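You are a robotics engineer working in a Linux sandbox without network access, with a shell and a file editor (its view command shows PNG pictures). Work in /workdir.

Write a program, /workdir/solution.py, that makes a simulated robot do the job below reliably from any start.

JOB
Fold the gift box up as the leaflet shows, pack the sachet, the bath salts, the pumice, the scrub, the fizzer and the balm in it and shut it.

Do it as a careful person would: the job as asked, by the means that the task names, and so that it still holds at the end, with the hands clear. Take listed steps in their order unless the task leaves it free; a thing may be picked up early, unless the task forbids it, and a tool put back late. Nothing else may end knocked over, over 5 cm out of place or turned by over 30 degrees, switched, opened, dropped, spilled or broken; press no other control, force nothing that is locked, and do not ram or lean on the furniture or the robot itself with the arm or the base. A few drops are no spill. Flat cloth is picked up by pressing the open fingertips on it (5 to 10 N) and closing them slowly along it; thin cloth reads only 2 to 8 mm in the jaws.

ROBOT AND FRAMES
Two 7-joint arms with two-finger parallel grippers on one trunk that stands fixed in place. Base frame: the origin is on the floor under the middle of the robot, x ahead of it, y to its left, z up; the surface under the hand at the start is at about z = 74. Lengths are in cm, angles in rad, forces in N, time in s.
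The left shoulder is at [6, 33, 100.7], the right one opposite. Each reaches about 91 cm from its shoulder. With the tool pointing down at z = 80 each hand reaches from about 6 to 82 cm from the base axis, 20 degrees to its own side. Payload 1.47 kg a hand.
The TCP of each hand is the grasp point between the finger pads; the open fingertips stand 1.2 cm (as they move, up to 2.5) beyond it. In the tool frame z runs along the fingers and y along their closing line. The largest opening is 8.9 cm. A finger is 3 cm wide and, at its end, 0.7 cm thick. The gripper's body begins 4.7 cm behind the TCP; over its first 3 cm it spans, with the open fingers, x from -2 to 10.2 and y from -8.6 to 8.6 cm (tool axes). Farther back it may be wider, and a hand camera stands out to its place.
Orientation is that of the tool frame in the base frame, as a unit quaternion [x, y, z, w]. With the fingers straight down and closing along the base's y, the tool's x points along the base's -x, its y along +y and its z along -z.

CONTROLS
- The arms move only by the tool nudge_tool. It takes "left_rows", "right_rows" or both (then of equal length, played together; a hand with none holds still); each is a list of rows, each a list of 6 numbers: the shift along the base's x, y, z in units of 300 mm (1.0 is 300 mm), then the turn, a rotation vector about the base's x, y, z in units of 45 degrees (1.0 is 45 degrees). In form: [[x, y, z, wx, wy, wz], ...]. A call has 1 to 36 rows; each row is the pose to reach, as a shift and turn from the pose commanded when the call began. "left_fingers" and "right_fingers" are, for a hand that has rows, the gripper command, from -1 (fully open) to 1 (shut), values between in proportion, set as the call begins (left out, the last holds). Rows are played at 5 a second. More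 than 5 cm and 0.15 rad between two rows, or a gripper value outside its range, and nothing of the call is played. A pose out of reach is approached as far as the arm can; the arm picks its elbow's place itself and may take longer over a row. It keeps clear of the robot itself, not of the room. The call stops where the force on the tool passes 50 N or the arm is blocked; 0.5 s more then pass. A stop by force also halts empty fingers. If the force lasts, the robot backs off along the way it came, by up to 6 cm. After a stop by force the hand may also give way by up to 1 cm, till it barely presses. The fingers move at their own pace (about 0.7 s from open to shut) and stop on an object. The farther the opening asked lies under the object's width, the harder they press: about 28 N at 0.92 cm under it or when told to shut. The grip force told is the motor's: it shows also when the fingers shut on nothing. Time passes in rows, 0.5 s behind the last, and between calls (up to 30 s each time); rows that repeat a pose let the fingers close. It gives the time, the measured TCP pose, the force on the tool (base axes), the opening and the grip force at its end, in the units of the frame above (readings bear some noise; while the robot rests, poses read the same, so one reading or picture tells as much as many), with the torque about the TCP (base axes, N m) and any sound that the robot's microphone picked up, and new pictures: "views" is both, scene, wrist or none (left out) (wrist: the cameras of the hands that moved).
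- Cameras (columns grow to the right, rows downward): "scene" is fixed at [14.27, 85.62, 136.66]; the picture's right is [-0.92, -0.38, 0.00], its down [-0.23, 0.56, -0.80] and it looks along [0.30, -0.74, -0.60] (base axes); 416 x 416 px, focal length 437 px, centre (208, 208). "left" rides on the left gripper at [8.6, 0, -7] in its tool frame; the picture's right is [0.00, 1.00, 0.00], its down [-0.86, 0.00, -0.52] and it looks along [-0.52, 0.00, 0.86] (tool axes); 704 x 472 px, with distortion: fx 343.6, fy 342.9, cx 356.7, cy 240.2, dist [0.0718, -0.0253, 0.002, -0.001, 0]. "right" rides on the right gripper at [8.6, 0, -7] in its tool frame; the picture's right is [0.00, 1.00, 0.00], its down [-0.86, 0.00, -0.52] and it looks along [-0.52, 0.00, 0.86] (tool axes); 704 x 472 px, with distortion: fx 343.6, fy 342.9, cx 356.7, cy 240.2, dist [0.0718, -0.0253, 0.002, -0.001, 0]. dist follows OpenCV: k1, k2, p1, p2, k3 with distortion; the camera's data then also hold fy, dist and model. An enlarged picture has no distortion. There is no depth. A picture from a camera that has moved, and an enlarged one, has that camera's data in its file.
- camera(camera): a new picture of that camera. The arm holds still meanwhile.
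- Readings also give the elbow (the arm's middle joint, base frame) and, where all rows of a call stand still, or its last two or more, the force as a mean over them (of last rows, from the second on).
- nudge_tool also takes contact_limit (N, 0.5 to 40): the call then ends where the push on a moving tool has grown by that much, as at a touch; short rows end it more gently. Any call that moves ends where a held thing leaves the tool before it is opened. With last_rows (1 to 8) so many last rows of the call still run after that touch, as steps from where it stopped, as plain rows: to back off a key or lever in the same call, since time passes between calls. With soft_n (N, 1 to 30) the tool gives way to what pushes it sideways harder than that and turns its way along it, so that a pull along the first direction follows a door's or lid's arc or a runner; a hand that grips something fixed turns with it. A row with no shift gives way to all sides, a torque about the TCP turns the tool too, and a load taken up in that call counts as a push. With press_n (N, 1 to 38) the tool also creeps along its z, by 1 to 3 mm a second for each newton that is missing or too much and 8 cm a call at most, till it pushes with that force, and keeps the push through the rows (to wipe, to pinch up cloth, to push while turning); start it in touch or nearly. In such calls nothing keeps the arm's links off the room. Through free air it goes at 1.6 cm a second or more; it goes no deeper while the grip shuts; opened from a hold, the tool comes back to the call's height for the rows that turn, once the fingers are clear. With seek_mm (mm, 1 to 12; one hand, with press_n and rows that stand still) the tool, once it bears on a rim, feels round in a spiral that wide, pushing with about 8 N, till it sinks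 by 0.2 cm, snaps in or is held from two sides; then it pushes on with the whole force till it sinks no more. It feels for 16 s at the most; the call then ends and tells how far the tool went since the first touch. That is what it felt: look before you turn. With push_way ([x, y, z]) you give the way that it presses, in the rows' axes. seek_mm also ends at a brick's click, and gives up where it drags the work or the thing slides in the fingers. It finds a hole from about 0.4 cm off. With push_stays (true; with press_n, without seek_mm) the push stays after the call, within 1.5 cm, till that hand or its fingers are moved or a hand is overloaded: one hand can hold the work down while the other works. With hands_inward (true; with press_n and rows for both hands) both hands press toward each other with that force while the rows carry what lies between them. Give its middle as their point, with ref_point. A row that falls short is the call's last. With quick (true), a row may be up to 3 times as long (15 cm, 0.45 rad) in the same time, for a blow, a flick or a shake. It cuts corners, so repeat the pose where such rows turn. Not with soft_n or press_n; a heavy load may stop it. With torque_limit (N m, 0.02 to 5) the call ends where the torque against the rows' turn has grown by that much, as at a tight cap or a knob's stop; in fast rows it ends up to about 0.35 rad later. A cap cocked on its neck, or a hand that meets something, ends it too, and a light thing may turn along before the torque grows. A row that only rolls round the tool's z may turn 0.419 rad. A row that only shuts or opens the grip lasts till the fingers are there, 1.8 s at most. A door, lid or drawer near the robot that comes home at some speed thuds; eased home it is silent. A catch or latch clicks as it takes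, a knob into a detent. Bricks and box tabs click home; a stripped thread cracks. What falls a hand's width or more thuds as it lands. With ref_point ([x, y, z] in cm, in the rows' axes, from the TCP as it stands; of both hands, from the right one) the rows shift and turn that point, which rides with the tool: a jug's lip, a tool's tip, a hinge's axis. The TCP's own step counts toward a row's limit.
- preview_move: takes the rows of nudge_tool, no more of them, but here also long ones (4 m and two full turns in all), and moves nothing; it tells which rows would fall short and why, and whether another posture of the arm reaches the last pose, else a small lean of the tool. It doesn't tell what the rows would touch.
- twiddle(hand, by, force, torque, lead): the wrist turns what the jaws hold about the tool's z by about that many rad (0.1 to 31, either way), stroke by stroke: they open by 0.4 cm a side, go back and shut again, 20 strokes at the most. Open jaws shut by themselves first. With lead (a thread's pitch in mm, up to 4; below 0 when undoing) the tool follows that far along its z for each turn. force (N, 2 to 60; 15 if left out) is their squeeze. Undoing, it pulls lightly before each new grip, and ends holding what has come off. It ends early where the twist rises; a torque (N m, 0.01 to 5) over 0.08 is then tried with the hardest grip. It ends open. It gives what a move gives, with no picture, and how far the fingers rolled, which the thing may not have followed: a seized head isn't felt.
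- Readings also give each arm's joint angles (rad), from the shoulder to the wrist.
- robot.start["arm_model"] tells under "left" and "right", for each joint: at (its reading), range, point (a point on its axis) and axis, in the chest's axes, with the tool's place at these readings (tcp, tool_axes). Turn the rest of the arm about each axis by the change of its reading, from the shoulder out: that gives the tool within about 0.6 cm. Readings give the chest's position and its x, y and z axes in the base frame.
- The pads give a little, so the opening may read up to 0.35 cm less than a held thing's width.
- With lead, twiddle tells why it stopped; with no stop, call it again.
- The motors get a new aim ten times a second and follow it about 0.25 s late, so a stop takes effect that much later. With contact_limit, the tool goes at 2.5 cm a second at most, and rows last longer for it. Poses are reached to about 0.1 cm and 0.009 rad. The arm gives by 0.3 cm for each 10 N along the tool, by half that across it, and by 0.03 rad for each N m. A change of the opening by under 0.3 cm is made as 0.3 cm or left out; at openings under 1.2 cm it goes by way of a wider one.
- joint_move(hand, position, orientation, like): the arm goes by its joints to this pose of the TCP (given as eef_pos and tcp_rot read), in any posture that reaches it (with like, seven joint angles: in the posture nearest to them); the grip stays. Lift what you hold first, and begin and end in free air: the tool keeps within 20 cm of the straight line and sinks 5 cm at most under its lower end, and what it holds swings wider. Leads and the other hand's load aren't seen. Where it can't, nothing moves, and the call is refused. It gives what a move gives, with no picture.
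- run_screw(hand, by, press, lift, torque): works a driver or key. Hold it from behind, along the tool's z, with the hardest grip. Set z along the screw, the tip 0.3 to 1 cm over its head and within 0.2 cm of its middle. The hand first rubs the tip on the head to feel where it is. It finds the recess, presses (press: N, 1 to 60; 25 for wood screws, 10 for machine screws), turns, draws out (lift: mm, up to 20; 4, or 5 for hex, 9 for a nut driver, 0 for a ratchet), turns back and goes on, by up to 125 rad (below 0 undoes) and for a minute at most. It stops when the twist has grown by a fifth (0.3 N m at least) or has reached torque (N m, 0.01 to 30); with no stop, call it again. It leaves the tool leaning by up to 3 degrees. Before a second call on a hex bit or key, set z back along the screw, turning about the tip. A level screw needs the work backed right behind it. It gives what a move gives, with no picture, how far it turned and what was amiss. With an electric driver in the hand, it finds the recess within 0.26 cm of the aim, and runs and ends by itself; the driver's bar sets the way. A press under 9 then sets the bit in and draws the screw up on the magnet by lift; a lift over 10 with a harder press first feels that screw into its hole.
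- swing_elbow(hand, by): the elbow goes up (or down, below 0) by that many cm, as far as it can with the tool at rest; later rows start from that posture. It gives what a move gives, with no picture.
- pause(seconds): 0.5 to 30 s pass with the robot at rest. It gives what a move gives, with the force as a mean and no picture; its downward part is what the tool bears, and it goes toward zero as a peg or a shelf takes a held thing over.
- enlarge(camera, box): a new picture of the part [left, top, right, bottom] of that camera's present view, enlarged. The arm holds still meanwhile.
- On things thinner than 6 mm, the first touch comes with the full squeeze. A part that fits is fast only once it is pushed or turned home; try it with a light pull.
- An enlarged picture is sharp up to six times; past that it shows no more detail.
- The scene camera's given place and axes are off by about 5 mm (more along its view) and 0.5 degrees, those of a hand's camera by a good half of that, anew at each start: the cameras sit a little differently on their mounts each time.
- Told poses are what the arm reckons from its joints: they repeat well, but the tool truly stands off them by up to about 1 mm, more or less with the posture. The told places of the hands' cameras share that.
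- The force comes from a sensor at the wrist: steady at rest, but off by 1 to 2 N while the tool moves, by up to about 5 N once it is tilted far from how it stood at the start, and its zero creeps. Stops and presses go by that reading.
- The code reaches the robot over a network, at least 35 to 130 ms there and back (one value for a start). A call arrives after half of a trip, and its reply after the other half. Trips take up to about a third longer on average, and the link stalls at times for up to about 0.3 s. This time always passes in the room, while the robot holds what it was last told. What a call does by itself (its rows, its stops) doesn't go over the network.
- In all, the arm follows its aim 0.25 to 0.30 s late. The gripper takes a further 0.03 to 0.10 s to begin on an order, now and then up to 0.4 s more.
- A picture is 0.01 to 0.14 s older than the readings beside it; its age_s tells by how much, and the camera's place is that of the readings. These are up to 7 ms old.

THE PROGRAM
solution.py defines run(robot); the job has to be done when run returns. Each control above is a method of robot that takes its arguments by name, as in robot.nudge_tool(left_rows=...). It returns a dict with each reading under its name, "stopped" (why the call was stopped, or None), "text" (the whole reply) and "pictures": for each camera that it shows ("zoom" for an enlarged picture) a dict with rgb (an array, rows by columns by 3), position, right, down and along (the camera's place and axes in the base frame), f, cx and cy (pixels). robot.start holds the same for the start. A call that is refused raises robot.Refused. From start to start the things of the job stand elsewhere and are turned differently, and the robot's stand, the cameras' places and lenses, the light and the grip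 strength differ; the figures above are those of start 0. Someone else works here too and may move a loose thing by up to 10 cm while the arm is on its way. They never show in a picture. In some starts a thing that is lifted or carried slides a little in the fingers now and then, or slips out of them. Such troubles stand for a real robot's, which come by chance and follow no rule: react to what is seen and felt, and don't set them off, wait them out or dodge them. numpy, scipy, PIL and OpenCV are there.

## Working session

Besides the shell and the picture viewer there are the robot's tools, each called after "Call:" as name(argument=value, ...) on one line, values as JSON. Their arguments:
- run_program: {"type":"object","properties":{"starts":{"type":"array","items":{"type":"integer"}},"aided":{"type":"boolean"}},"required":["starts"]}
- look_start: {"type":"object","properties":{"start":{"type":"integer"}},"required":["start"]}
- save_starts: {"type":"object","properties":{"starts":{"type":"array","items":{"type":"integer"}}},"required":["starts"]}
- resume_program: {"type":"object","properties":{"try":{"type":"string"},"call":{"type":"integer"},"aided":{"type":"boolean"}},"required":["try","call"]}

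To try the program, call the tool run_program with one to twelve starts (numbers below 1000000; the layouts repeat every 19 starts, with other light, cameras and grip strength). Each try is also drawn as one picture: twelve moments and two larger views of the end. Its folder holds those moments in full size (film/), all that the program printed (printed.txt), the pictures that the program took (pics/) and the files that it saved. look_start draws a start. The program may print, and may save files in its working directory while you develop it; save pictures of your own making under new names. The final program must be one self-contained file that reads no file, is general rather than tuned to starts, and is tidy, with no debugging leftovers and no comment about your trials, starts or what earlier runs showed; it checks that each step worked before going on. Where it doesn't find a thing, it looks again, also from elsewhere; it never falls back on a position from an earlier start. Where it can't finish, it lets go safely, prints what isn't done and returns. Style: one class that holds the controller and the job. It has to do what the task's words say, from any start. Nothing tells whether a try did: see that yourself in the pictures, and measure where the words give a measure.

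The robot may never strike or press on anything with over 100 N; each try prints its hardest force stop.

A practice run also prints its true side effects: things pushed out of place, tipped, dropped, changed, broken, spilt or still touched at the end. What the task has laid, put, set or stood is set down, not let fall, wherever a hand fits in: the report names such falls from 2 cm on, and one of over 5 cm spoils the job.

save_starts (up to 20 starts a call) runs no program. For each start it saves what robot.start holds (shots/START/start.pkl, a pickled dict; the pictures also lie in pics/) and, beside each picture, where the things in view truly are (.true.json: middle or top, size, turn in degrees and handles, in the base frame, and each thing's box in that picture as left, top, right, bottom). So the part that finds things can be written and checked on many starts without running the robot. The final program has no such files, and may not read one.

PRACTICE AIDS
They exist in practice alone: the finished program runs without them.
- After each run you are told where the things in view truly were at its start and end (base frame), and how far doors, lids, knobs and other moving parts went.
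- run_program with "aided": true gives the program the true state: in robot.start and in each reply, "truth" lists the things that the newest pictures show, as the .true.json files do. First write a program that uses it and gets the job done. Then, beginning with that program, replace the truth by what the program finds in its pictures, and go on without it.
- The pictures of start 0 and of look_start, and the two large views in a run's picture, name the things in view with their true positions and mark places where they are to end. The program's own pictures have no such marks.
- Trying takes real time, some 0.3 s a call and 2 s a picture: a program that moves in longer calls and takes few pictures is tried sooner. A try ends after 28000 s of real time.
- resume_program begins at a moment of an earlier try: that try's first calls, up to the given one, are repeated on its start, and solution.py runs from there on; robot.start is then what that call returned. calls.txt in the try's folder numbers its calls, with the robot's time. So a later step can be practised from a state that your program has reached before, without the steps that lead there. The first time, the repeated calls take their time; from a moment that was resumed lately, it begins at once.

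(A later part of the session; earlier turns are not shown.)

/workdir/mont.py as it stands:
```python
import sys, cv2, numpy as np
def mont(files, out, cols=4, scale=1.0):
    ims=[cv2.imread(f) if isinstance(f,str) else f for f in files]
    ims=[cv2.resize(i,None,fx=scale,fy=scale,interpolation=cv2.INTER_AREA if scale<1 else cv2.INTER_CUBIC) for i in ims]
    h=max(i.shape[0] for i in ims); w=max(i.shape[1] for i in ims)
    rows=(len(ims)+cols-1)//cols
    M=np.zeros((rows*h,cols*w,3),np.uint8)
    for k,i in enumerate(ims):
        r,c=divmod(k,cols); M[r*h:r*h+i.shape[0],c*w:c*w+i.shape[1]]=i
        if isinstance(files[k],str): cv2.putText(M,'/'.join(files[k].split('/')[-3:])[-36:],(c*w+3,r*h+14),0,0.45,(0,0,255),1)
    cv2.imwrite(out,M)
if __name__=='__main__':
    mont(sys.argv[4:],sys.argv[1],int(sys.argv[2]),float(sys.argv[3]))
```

```bash
cd /workdir && cat lib.py && cat ops.py && cat e8.py && cat last.sh && ls runs/030_start18 runs/030_start18/pics
```

```text
import numpy as np, cv2, json, math
from scipy.spatial.transform import Rotation as Rot
np.set_printoptions(precision=2, suppress=True, linewidth=200)
A=lambda *a: np.array(a,float)
def rv(v): return Rot.from_rotvec(v).as_matrix()
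def Rx(d): return rv([math.radians(d),0,0])
def Ry(d): return rv([0,math.radians(d),0])
def Rz(d): return rv([0,0,math.radians(d)])
DOWN=np.diag([-1.,1,-1])
def tipz(op):
    # how far the fingertips stand beyond the TCP at this opening
    y=3.5465-(8.89-op)/2
    return 1.2+math.sqrt(5.5**2-y*y)-4.2039
class Bot:
    def __init__(s, robot):
        s.r=robot; s.last=robot.start; s.cmd={}; s.truth={}
        s.take(robot.start)
        for h in ('left','right'): s.sync(h)
    def take(s,r):
        if 'left_eef_pos' in r: s.last=r
        for k in r:
            if 'sound' in k or 'heard' in k: print('SOUND',k,r[k])
        for t in r.get('truth') or []: s.truth[t['name']]=t
        return r
    def pos(s,h): return np.array(s.last[h+'_eef_pos'],float)
    def rot(s,h): return Rot.from_quat(s.last[h+'_tcp_rot']).as_matrix()
    def F(s,h): return np.array(s.last[h+'_contact_force'],float)
    def sync(s,h): s.cmd[h]=(s.pos(h),s.rot(h))
    def move(s, left=None, right=None, step=3.0, astep=0.14, lf=None, rf=None, hold=0, **kw):
        W={h:w for h,w in (('left',left),('right',right)) if w is not None}
        W={h:(w if isinstance(w,list) else [w]) for h,w in W.items()}
        for h,f in (('left',lf),('right',rf)):
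            if f is not None and h not in W: W[h]=[s.cmd[h]]
        n=max(len(w) for w in W.values())
        for h in W: W[h]=[s.cmd[h]]+W[h]+[W[h][-1]]*(n-len(W[h]))
        P={h:[] for h in W}
        for i in range(n):
            k=1
            for h,w in W.items():
                k=max(k,math.ceil(np.linalg.norm(w[i+1][0]-w[i][0])/step-1e-6),math.ceil(Rot.from_matrix(w[i+1][1]@w[i][1].T).magnitude()/astep-1e-6))
            for h,w in W.items():
                d=Rot.from_matrix(w[i+1][1]@w[i][1].T).as_rotvec()
                for j in range(1,k+1): P[h].append((w[i][0]+(w[i+1][0]-w[i][0])*j/k, rv(d*j/k)@w[i][1]))
        for h in P: P[h]+= [P[h][-1]]*hold
        N=len(next(iter(P.values()))); i=0
        views=kw.pop('views',None)
        while i<N:
            m=min(36,N-i)
            while m>1 and any(Rot.from_matrix(p[1]@s.cmd[h][1].T).magnitude()>2.9 for h in P for p in P[h][i:i+m]): m-=1
            a=dict(kw)
            for h in P:
                p0,R0=s.cmd[h]
                a[h+'_rows']=[[*map(float,(p-p0)/30),*map(float,Rot.from_matrix(R@R0.T).as_rotvec()/(math.pi/4))] for p,R in P[h][i:i+m]]
            if i==0:
                if lf is not None: a['left_fingers']=float(1-2*lf/8.89)
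                if rf is not None: a['right_fingers']=float(1-2*rf/8.89)
            if views and i+m>=N: a['views']=views
            r=s.take(s.r.nudge_tool(**a))
            if r['stopped']:
                if 'contact_limit' not in a or 'changed by' not in r['stopped']: raise RuntimeError(r['stopped'])
                for h in P: s.sync(h)
                return r
            for h in P:
                s.cmd[h]=P[h][i+m-1]
                e=np.linalg.norm(s.pos(h)-s.cmd[h][0]); ea=Rot.from_matrix(s.rot(h)@s.cmd[h][1].T).magnitude(); f=np.linalg.norm(s.F(h))
                if 'press_n' not in a and (e>0.3+0.08*f or ea>0.03+0.006*f):
                    print('SHORT',h,round(e,2),round(ea,2),r[h+'_joint angles']); s.sync(h)
            i+=m
        return r
    def go(s,h,w,f=None,**kw):
        return s.move(**{h:w, h[0]+'f':f},**kw)
    def rep(s,tag=''):
        print(tag,*[f"| {h[0]} {s.Rb.T@(s.pos(h)+s.rot(h)[:,2]*tipz(s.last[h+'_opening'])-s.c)} e{np.linalg.norm(s.pos(h)-s.cmd[h][0]):.2f} F{(s.Rb.T@A(*s.last.get(h+'_mean force',s.F(h)))).round(1)} o{s.last[h+'_opening']}" for h in ('left','right')])
    def cam(s,c): return s.take(s.r.camera(camera=c))['pictures'][c]
    def zoom(s,c,box): return s.take(s.r.enlarge(camera=c,box=[int(b) for b in box]))['pictures']['zoom']
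    def angles(s):
        print('  ANG',*[''.join(w[0] for w in k.split()[2:])+('f' if k.endswith('flap') else '')+':'+str(int(t['now'])) for k,t in sorted(s.truth.items()) if 'now' in t and abs(t['now'])>0], s.truth['gift box']['centre'], s.truth['gift box']['yaw'], s.truth['gift box']['tilt'])
class Arm:
    def __init__(s,start,h):
        m=start['arm_model'][h]; C=np.array(start['chest axes']).T; c=np.array(start['chest position'])
        s.q0=np.array(m['at']); s.lim=np.array(m['range']); s.pt=np.array(m['point'])@C.T+c; s.ax=np.array(m['axis'])@C.T
        s.ax/=np.linalg.norm(s.ax,axis=1)[:,None]
        s.p0=C@np.array(m['tcp'])+c; s.R0=C@Rot.from_matrix(np.array(m['tool_axes']).T).as_matrix()
    def fk(s,q):
        R=np.eye(3); t=np.zeros(3); P=[]; Z=[]
        for i in range(7):
            p=R@s.pt[i]+t; z=R@s.ax[i]; P.append(p); Z.append(z)
            Q=cv2.Rodrigues(z*(q[i]-s.q0[i]))[0]; R=Q@R; t=Q@(t-p)+p
        return R@s.p0+t,R@s.R0,np.array(P),np.array(Z)
    def ik(s,p,R,q,bias=True,n=60):
        q=np.array(q,float)
        for it in range(n):
            pp,RR,P,Z=s.fk(q)
            e=np.r_[(p-pp)/30,cv2.Rodrigues(R@RR.T)[0].ravel()]
            J=np.r_[np.cross(Z,pp-P).T/30,Z.T]
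            Ji=J.T@np.linalg.inv(J@J.T+1e-3*np.eye(6))
            d=Ji@e
            if bias and it<n-10:
                g=np.zeros(7); g[2]=-q[2]*0.5; d+=g-Ji@(J@g)
            q=np.clip(q+d*min(1,0.4/max(1e-9,abs(d).max())),s.lim[:,0]+.05,s.lim[:,1]-.05)
        pp,RR,P,Z=s.fk(q)
        return q,np.linalg.norm(p-pp)+30*Rot.from_matrix(R@RR.T).magnitude()
    def seed(s,p):
        a=math.atan2(p[1]-s.pt[0][1],p[0]-s.pt[0][0])
        return A(a*s.ax[0][2],0.3,0,1.5,0,1.3,0)
    def solve(s,p,R):
        best=None
        for j7 in (0,-2,2):
            q=s.seed(p); q[6]=j7
            q,e=s.ik(p,R,q)
            if best is None or e<best[1]-0.05: best=(q,e)
        return best
def jmove(b,h,pose):
    a=Arm(b.r.start if 'arm_model' in b.r.start else START0,h); q,e=a.solve(*pose)
    r=b.take(b.r.joint_move(hand=h,position=[float(x) for x in pose[0]],orientation=[float(x) for x in Rot.from_matrix(pose[1]).as_quat()],like=[float(x) for x in q]))
    b.sync(h); print('jmove',h,q,round(e,2),'->',r[h+'_joint angles'],r['stopped'])
def tool(z,x):
    z=A(*z); z/=np.linalg.norm(z); x=A(*x); x=x-z*(x@z); x/=np.linalg.norm(x)
    return np.array([x,np.cross(z,x),z]).T
def tip(p,R,off): return (p-R@A(*off),R)
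def boxframe(b):
    g=b.truth['gift box']; c=A(*g['centre']); c[2]=74; yaw=g['yaw']
    T=b.truth
    if 'gift box lid flap' in T and 'gift box inner wall' in T and abs(T['gift box back wall']['now'])<1 and abs(T['gift box front wall']['now'])<1:
        d=A(*T['gift box lid flap']['pivot'])-A(*T['gift box inner wall']['pivot']); yaw=math.degrees(math.atan2(-d[0],d[1]))
    Rb=Rz(yaw); b.Rb=Rb; b.c=c
    return (lambda *p: c+Rb@A(*p)),Rb
START0={'arm_model': {'left': {'at': [0.47874, -0.10123, 0.0391, 1.92178, 0.00454, 1.31912, -2.62585], 'range': [[-3.05433, 3.05433], [-2.02458, 2.05949], [-3.05433, 3.05433], [-0.05236, 3.15905], [-3.05433, 3.05433], [-1.65806, 3.10669], [-3.05433, 3.05433]], 'point': [[6.0, 33.0, 0.0], [6.0, 33.0, 0.0], [3.37, 34.36, 29.15], [7.91, 31.78, 29.68], [38.42, 14.41, 28.72], [38.42, 14.41, 28.72], [45.04, 10.64, 19.03]], 'axis': [[0.0, 0.0, -1.0], [0.4606, 0.8876, 0.0], [0.0897, -0.0465, -0.9949], [0.4948, 0.869, 0.004], [-0.8425, 0.4786, 0.2473], [0.4939, 0.8695, -0.0004], [-0.0013, 0.0012, 1.0]], 'slides': [False, False, False, False, False, False, False], 'tcp': [45.06, 10.63, 4.05], 'tool_axes': [[-1.0, 0.0008, -0.0013], [0.0008, 1.0, -0.0012], [0.0013, -0.0012, -1.0]]}, 'right': {'at': [-1.59331, -0.45658, 1.27653, 2.04762, 0.4571, 1.26711, 2.64801], 'range': [[-3.05433, 3.05433], [-2.02458, 2.05949], [-3.05433, 3.05433], [-0.05236, 3.15905], [-3.05433, 3.05433], [-1.65806, 3.10669], [-3.05433, 3.05433]], 'point': [[6.0, -33.0, 0.0], [6.0, -33.0, 0.0], [6.29, -20.09, 26.3], [11.28, -21.57, 26.97], [43.52, -35.04, 23.39], [43.52, -35.04, 23.39], [50.21, -38.65, 13.69]], 'axis': [[0.0, 0.0, 1.0], [0.9997, -0.0225, 0.0], [0.0099, 0.4407, 0.8976], [0.3092, 0.8523, -0.4219], [0.8403, -0.4526, -0.2983], [0.474, 0.8805, -0.0007], [0.0003, -0.0009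, -1.0]], 'slides': [False, False, False, False, False, False, False], 'tcp': [50.22, -38.66, -1.29], 'tool_axes': [[-1.0, 0.0002, -0.0003], [0.0002, 1.0, -0.0009], [0.0003, -0.0009, -1.0]]}}, 'chest axes': [[1.0, 0.0, 0.0], [0.0, 1.0, 0.0], [0.0, 0.0, 1.0]], 'chest position': [0.0, -0.0, 100.7]}
def project(p,X):
    d=X-p['position']; z=d@p['along']; x=d@p['right']/z; y=d@p['down']/z
    if p.get('dist') is not None:
        k1,k2,p1,p2,k3=p['dist']; r=x*x+y*y; g=1+k1*r+k2*r*r+k3*r**3
        x,y=x*g+2*p1*x*y+p2*(r+2*x*x), y*g+p1*(r+2*y*y)+2*p2*x*y
    return np.stack([p['cx']+p['f']*x,p['cy']+p.get('fy',p['f'])*y],-1)
SH={'left':A(6,33),'right':A(6,-33)}
TIP=2.42
def sind(a): return math.sin(math.radians(a))
def cosd(a): return math.cos(math.radians(a))
class Job(Bot):
    def locate(s,cam='left',tag=''):
        s.cam(cam); T=s.truth
        g=T['gift box']; c=A(*g['centre']); c[2]=74; yaw=g['yaw']
        s.c=c; s.Rb=Rz(yaw); print(tag,round(s.last['time_s']),end=' '); s.angles()
    def B(s,*p): return s.c+s.Rb@A(*p)
    def local(s,p): return s.Rb.T@(p-s.c)
    def ori(s,cam,lean=0,az=0):
        "tool orientation in the box frame: top leaning by lean toward azimuth az, camera toward azimuth cam"
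        return s.Rb@rv(math.radians(lean)*A(-sind(az),cosd(az),0))@Rz(cam)@np.diag([1.,-1,-1])
    def at(s,p,R,off=(0,0,TIP)): return (s.B(*p)-R@A(*off),R)
    def pt(s,h,off=(0,0,TIP)): return s.local(s.pos(h)+s.rot(h)@A(*off))
    def Fb(s,h): return s.Rb.T@A(*s.last.get(h+'_mean force',s.F(h)))
    def say(s,h,tag,off=(0,0,TIP)): print('  ',tag,h[0],s.pt(h,off),s.Fb(h).round(1),s.last[h+'_opening'])
    def wait(s,t): s.take(s.r.pause(seconds=t))
    def up(s,h,z=14,f=None):
        s.sync(h); p,R=s.cmd[h]
        s.go(h,(A(p[0],p[1],max(p[2],74+z)),R),f=f,step=4)
    def travel(s,h,pose,z=14,f=None,hold=1):
        p,R=s.cmd[h]; z=max(74+z,pose[0][2]); W=[]
        if p[2]<z-0.5: W.append((A(p[0],p[1],z),R))
        q=A(*pose[0][:2],z)
        def j7(p,R):
            d=R@A(0,1,0); r=p[:2]-SH[h]
            return (math.degrees(math.atan2(d[1],d[0])-math.atan2(r[1],r[0]))+90+180)%360-180
        a0,a1=j7(p,R),j7(*pose)
        if abs(a1-a0)>120:
            m=(A(p[0],p[1],max(z,p[2]))+q)/2; r=m[:2]-SH[h]
            W.append((m,Rz(math.degrees(math.atan2(r[1],r[0]))+(a0+a1)/2)@np.diag([1.,-1,-1])))
        W+=[(q,pose[1]),pose]
        s.go(h,W,f=f,step=4,hold=hold)
    def hold(s,h,x,y,force=35,lean=40,az=-90):
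        R=s.ori(az+180,lean,az)
        low=0.3+1.6*sind(lean)
        s.travel(h,s.at((x,y,low+0.3),R),f=0)
        s.go(h,s.cmd[h],hold=8,press_n=force,push_way=[0,0,-1],push_stays=True); s.sync(h); s.say(h,'hold')
    def unhold(s,h):
        s.sync(h); p,R=s.cmd[h]
        s.take(s.r.nudge_tool(**{h+'_rows':[[0,0,z/30,0,0,0] for z in (1,2.5,4,6,8,8)]})); s.sync(h)
    def wall(s,k,y=-3):
        h='left'; az=90-90*k
        R=s.ori(90,3,az); P=(0,4.44*k,1.2)
        s.travel(h,s.at((15.2*k,y,5),R,P),f=8.89); s.locate(tag='before')
        R=s.ori(90,3,az)
        s.go(h,[s.at((15*k,y,0.8),R,P),s.at((15*k,y,0.1),R,P)],step=1.5,hold=1)
        dn=dict(press_n=6,push_way=[0,0,-1])
        s.go(h,s.cmd[h],hold=4,**dn)
        x=13.7
        for i in range(4):
            s.go(h,s.at((x*k,y,0.1),R,P),step=0.25,hold=2,**dn); s.say(h,'edge',P)
            if s.Fb(h)[0]*k>7: break
            x-=0.3
        z0=s.pt(h,P)[2]
        s.cmd[h]=s.at((x*k,y,z0-0.18),R,P)
        s.go(h,[s.at((k*(x-0.4-4.8*(1-cosd(a))),y,z0+4.8*sind(a)*(1-0.06*a/60)),R,P) for a in (4,8,12,16,20,25,30,35,40,45,50,55,60)],hold=10); s.say(h,'lift',P)
        s.go(h,[s.at((k*13.5,y,4.2),R,P),s.at((k*15.5,y,5),R,P),s.at((k*17,y,7),R,P)],hold=1); s.locate(tag='lifted')
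        R=s.ori(90); P=(0,-0.6*k,TIP)
        s.go(h,s.at((k*15.3,y,6),R,P),f=0,hold=1)
        W=[s.at((k*15.3,y,0.6),R,P)]+[s.at((k*(9.65+4.82*cosd(a)+0.4),y,4.82*sind(a)-1.7),R,P) for a in (30,37,43,50,60,70,80,90)]
        def arc(a,r=3.8): return s.at((k*(9.65+r*cosd(a)+0.15*sind(a)),y,0.15+r*sind(a)-0.15*cosd(a)),R,P)
        s.go(h,W+[arc(100,3.5)]+[arc(a) for a in range(110,131,5)],hold=1); s.say(h,'130',P)
        s.go(h,[arc(a) for a in range(134,151,4)],contact_limit=5); s.say(h,'top',P)
        s.wait(9); s.say(h,'top',P)
        s.go(h,[arc(a) for a in range(130,89,-10)]+[s.at((k*12,y,4),R,P),s.at((k*12,y,9),R,P)],hold=1); s.locate(tag='folded')
    def ear(s,k,e,h='left',top=160):
        "k: side, e: +1 back, -1 front"
        R=s.ori(90); hy=7.8*e; r=4.3
        def arc(a,gap=0):
            d=A(-k*sind(a),e*cosd(a),0); n=A(k*cosd(a),e*sind(a),0)
            ax=s.Rb.T@R
            t=max(1.6*abs(n@ax[:,0])+0.6*abs(n@ax[:,1]),0.85*abs(n@ax[:,0])+1.3*abs(n@ax[:,1]))
            p=A(9.65*k,hy,0)+d*r+n*(t+0.15+gap)
            return s.at((p[0]+k*0.6,p[1],2.6),R)
        s.travel(h,arc(0,1.2),z=10,f=0)
        s.go(h,[arc(a) for a in range(0,top+1,10)],hold=2); s.say(h,'ear')
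        s.wait(8); s.locate(h,'held')
        s.go(h,[arc(a) for a in range(top-10,69,-20)]); s.up(h,10); s.locate(h,'ear')
    def hold2(s,h,x,y,R,force=25):
        M=s.Rb.T@R
        low=0.3+1.6*abs(M[2,0])+0.6*abs(M[2,1])
        s.travel(h,s.at((x,y,low+0.3),R),f=0)
        s.go(h,s.cmd[h],hold=4,press_n=9,push_way=[0,0,-1]); s.say(h,'hold')
        s.go(h,s.cmd[h],hold=6,press_n=force,push_way=[0,0,-1],push_stays=True); s.sync(h); s.say(h,'hold')
    def catch(s,h,az,c,L,t,cam,over,top):
        u=A(cosd(az),sind(az),0); v=A(-sind(az),cosd(az),0)
        def p(d,z): return u*d+v*t+A(0,0,z)
        R=s.ori(cam,3,az); P=(0,4.44*np.sign((s.Rb@u)@R[:,1]),1.2); e=c+L
        s.travel(h,s.at(p(e+0.7,5),R,P),f=8.89); s.locate(h,'before')
        R=s.ori(cam,3,az)
        dn=dict(press_n=5,push_way=[0,0,-1])
        for attempt in range(4):
            e=c+L
            s.go(h,[s.at(p(e+0.55,0.8),R,P),s.at(p(e+0.55,0.1),R,P)],step=1.5,hold=1)
            s.go(h,s.cmd[h],hold=4,**dn)
            x=e-0.8
            for i in range(4):
                s.go(h,s.at(p(x,0.1),R,P),step=0.25,hold=2,**dn); s.say(h,'edge',P)
                if s.Fb(h)@u>7: break
                x-=0.3
            z0=s.pt(h,P)[2]; e=s.pt(h,P)@u
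            s.cmd[h]=s.at(p(x,z0-0.15),R,P)
            def arc(z): return s.at(p(e-over-L+math.sqrt(L*L-z*z),z0+z*(1-0.3/L*z/L)),R,P)
            s.go(h,[arc(z) for z in (0,0,0.1,0.25,0.5,0.8,1.1,1.4)],hold=2); s.say(h,'up',P)
            if s.Fb(h)@u>2: break
            s.go(h,s.at(p(e+1,2),R,P),hold=1); s.sync(h)
        a0=math.degrees(math.asin(1.4/L)); n=int(L*math.radians(top-a0)/0.45)
        W=[arc(L*sind(a)) for a in np.linspace(a0,top,n+1)[1:]]
        s.go(h,W,hold=12); s.say(h,'lift',P)
        d=e-L*(1-cosd(top)); z=L*sind(top)
        s.go(h,[s.at(p(d+1.5,z+0.5),R,P),s.at(p(e+1,z+1),R,P),s.at(p(e+2,z+2),R,P)],hold=1); s.locate(h,'lifted')
    def front(s):
        h='right'; R=s.ori(0); op=4.2; tz=tipz(op)
        sg=np.sign((s.Rb@A(0,1,0))@R[:,1])
        P=(0,sg*(op/2+0.6),tz); Q=(0,sg*op/2,tz)
        a1,a2,a3=[s.truth['gift box '+n]['now'] for n in ('front wall','wall top','inner wall')]
        E=sum(l*A(cosd(a),sind(a)) for l,a in ((4.8,a1),(0.7,a1+a2),(4.7,a1+a2+a3)))
        L=np.linalg.norm(E)-0.25; a0=math.degrees(math.atan2(E[1],E[0])); print(L,a0)
        def edge(a): return s.at((0,-8.15-L*cosd(a)-0.7+0.4,L*sind(a)-1.6),R,P)
        s.go(h,[s.at((0,-19.5,8),R,P)],f=op,hold=1)
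        s.go(h,[s.at((0,-19.3,0.4),R,P)]+[edge(a) for a in np.linspace(max(a0,12),40,6)],hold=2); s.say(h,'40',P); s.locate(h)
        s.go(h,[edge(a) for a in np.linspace(45,70,6)],hold=2); s.say(h,'70',P); s.locate(h)
        s.go(h,[edge(a) for a in np.linspace(75,100,6)],hold=2); s.say(h,'100',P); s.locate(h)
        def over(a,r=3.9): return s.at((0,-7.9+r*sind(a)-0.2*cosd(a),5.0+r*cosd(a)+0.3*sind(a)),R,P)
        for W in ([over(a,3.6) for a in (30,)],[over(a) for a in (40,50,60)],[over(a) for a in (70,80,90)]):
            s.go(h,W,hold=2); s.say(h,'over',P); s.locate(h)
        for z in (4.3,3.3,2.3,1.3):
            s.go(h,s.at((0,-4.45,z),R,Q),step=0.4,hold=2); s.say(h,'down',Q); s.locate(h)
        for op2 in (3.2,2.2,1.5,0):
            s.go(h,s.at((0,-8.4+max(op2,1.1)/2,1.3),R,(0,0,tipz(op2))),f=op2,hold=3); s.say(h,'pinch'); s.locate(h); print([l for l in s.last['text'].split('\n') if 'ound' in l or 'lick' in l])
def run(robot):
    s=Job(robot); s.locate('left')
    s.catch('right',-90,13.3,5.05,0,0,0.9,60)
    if s.truth['gift box inner wall']['now']>5: s.front()
    s.locate('scene')
#!/bin/bash
# usage: last.sh [cols] [scale] [sed range] [glob]
d=$(ls -d runs/* | tail -1)
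python3 mont.py v/a.png ${1:-3} ${2:-1} $(ls $d/pics/*${4}.png | grep -v /000_ | sed -n "${3:-p}")
echo $d
runs/030_start18:
calls.txt
film
film.png
pics
printed.txt
solution.py

runs/030_start18/pics:
121_left.json
121_left.png
123_right.json
123_right.png
131_right.json
131_right.png
134_right.json
134_right.png
137_right.json
137_right.png
139_right.json
139_right.png
141_right.json
141_right.png
143_right.json
143_right.png
145_right.json
145_right.png
147_right.json
147_right.png
149_right.json
149_right.png
151_right.json
151_right.png
154_right.json
154_right.png
156_right.json
156_right.png
158_right.json
158_right.png
160_right.json
160_right.png
162_right.json
162_right.png
163_scene.json
163_scene.png
```

```bash
cd /workdir && cat runs/030_start18/printed.txt | tail -60; cat mont.py; cat vis.py
```

```text
 213   ANG lbe:92 lfe:91 rbe:91 rfe:91 [39.5, 22.6, 74.1] 2.0 0
before 214   ANG lbe:92 lfe:91 ls:72 rbe:91 rfe:91 rs:72 [39.6, 22.6, 74.1] 2.0 0
   edge r [  0.1  -18.13   0.03] [-1.3 -9.   6.1] 8.93
   up r [  0.14 -17.93   1.23] [  0.1 -11.3   0.6] 8.93
   lift r [  0.21 -15.16   4.53] [-0.6 -8.3  7.4] 8.93
lifted 229   ANG iw:6 lbe:92 lfe:91 ls:72 rbe:91 rfe:91 rs:72 wt:17 [39.8, 23.0, 74.1] 2.0 0
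9.751012317279793 11.929133269151892
   40 r [ -0.06 -16.01   4.73] [-0.2 -2.2 -0.2] 4.2
 233   ANG fw:16 iw:15 lbe:92 lfe:91 ls:72 rbe:91 rfe:91 rs:72 wt:34 [39.8, 23.0, 74.1] 2.0 0
   70 r [ -0.06 -11.8    7.64] [-0.2 -1.9  0.1] 4.2
 236   ANG fw:46 iw:15 lbe:92 lfe:91 ls:72 rbe:91 rfe:91 rs:72 wt:35 [39.8, 23.0, 74.1] 2.0 0
   100 r [-0.03 -6.81  8.09] [-0.1 -1.7  0.7] 4.2
 238   ANG fw:83 iw:13 lbe:92 lfe:91 ls:72 rbe:91 rfe:91 rs:72 wt:31 [39.8, 23.0, 74.1] 2.0 0
   over r [-0.05 -6.31  8.35] [-0.  -1.   0.6] 4.2
 239   ANG fw:86 iw:13 lbe:92 lfe:91 ls:72 rbe:91 rfe:91 rs:72 wt:29 [39.8, 23.0, 74.1] 2.0 0
   over r [-0.03 -4.47  7.54] [-0.6 -0.5  3.6] 4.23
 241   ANG fw:94 iw:15 lbe:92 lfe:106 ls:73 rbe:91 rfe:91 rs:73 wt:34 [39.8, 23.0, 74.1] 2.0 0
   over r [-0.05 -3.43  6.2 ] [-0.2  2.2  9.5] 4.37
 243   ANG fw:94 iw:22 lbe:92 lfe:115 ls:76 rbe:91 rfe:91 rs:76 wt:47 [39.8, 23.0, 74.1] 2.0 0
   down r [-0.01 -3.75  5.41] [-0.1  4.5 11.2] 4.45
 244   ANG fw:93 iw:27 lbe:92 lfe:118 ls:80 rbe:91 rfe:91 rs:80 wt:53 [39.8, 23.0, 74.1] 2.0 0
   down r [-0.02 -3.56  5.21] [-2.9  1.5 22.2] 4.45
 246   ANG fw:93 iw:28 lbe:92 lfe:118 ls:81 rbe:91 rfe:91 rs:81 wt:54 [39.8, 23.0, 74.1] 2.0 0
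SHORT right 2.29 0.01 [0.677, 0.661, 0.36, 1.63, -0.278, 0.89, 1.107]
   down r [ 0.15 -3.85  4.54] [-6.6 -4.9 36.2] 4.73
 248   ANG fw:93 iw:26 lbe:92 lfe:123 ls:81 rbe:91 rfe:91 rs:81 wt:56 [39.8, 23.0, 74.1] 2.0 0
   down r [ 0.25 -4.64  0.92] [-1.8 -6.3 26.1] 4.76
 251   ANG fw:91 iw:31 lbe:92 lfe:108 ls:85 rbe:91 rfe:91 rs:85 wt:61 [39.8, 23.0, 74.1] 2.0 0
   pinch r [ 0.25 -6.82  0.83] [-0.1 -1.4 22.3] 4.68
 252   ANG fw:89 iw:30 lbe:92 lfe:106 ls:86 rbe:91 rfe:91 rs:85 wt:64 [39.8, 23.0, 74.1] 2.0 0
[]
   pinch r [ 0.24 -7.37  0.42] [ 1.4  1.8 18.1] 4.73
 254   ANG fw:81 iw:30 lbe:92 lfe:93 ls:91 rbe:91 rfe:91 rs:91 wt:84 [39.8, 23.0, 74.1] 2.0 0
[]
   pinch r [ 0.21 -7.44  0.43] [ 3.1  5.9 13.4] 4.56
 256   ANG fw:81 iw:29 lbe:92 lfe:89 ls:91 rbe:91 rfe:91 rs:91 wt:85 [39.8, 23.0, 74.1] 2.0 0
[]
   pinch r [ 0.21 -7.46  0.43] [ 4.9  9.5 12.2] 4.56
 257   ANG fw:80 iw:29 lbe:92 lfe:89 ls:91 rbe:91 rfe:91 rs:91 wt:85 [39.8, 23.0, 74.1] 2.0 0
[]
 257   ANG fw:80 iw:29 lbe:92 lfe:89 ls:91 rbe:91 rfe:91 rs:91 wt:85 [39.8, 23.0, 74.1] 2.0 0
import sys, cv2, numpy as np
def mont(files, out, cols=4, scale=1.0):
    ims=[cv2.imread(f) if isinstance(f,str) else f for f in files]
    ims=[cv2.resize(i,None,fx=scale,fy=scale,interpolation=cv2.INTER_AREA if scale<1 else cv2.INTER_CUBIC) for i in ims]
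    h=max(i.shape[0] for i in ims); w=max(i.shape[1] for i in ims)
    rows=(len(ims)+cols-1)//cols
    M=np.zeros((rows*h,cols*w,3),np.uint8)
    for k,i in enumerate(ims):
        r,c=divmod(k,cols); M[r*h:r*h+i.shape[0],c*w:c*w+i.shape[1]]=i
        if isinstance(files[k],str): cv2.putText(M,'/'.join(files[k].split('/')[-3:])[-36:],(c*w+3,r*h+14),0,0.45,(0,0,255),1)
    cv2.imwrite(out,M)
if __name__=='__main__':
    mont(sys.argv[4:],sys.argv[1],int(sys.argv[2]),float(sys.argv[3]))
import numpy as np, cv2, json
def load(f):
    p=json.load(open(f[:-4]+'.json')); p={k:(np.array(v) if isinstance(v,list) else v) for k,v in p.items()}
    p['rgb']=cv2.imread(f)[:,:,::-1].copy(); return p
def project(p,X):
    d=X-p['position']; z=d@p['along']; x=d@p['right']/z; y=d@p['down']/z
    if p.get('dist') is not None:
        k1,k2,p1,p2,k3=p['dist']; r=x*x+y*y; g=1+k1*r+k2*r*r+k3*r**3
        x,y=x*g+2*p1*x*y+p2*(r+2*x*x), y*g+p1*(r+2*y*y)+2*p2*x*y
    return np.stack([p['cx']+p['f']*x,p['cy']+p.get('fy',p['f'])*y],-1)
def rect(p,c,yaw,xr,yr,s,z):
    a=np.radians(yaw); R=np.array([[np.cos(a),-np.sin(a),0],[np.sin(a),np.cos(a),0],[0,0,1]])
    u,v=np.meshgrid(np.arange(yr[0],yr[1],1/s),np.arange(xr[0],xr[1],1/s))
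    X=np.stack([v,u,0*u],-1)@R.T+[c[0],c[1],z]
    q=project(p,X).astype(np.float32)
    return cv2.remap(p['rgb'],q[...,0]-0.5,q[...,1]-0.5,cv2.INTER_CUBIC)
```

```bash
cd /workdir && python3 mont.py v/a.png 3 0.8 runs/030_start18/pics/{137,141,143,147,149,151,154,162}_right.png runs/030_start18/pics/163_scene.png; ls start0/pics; ls v
```

```text
000_left.json
000_left.png
000_right.json
000_right.png
000_scene.json
000_scene.png
a.png
b.png
```

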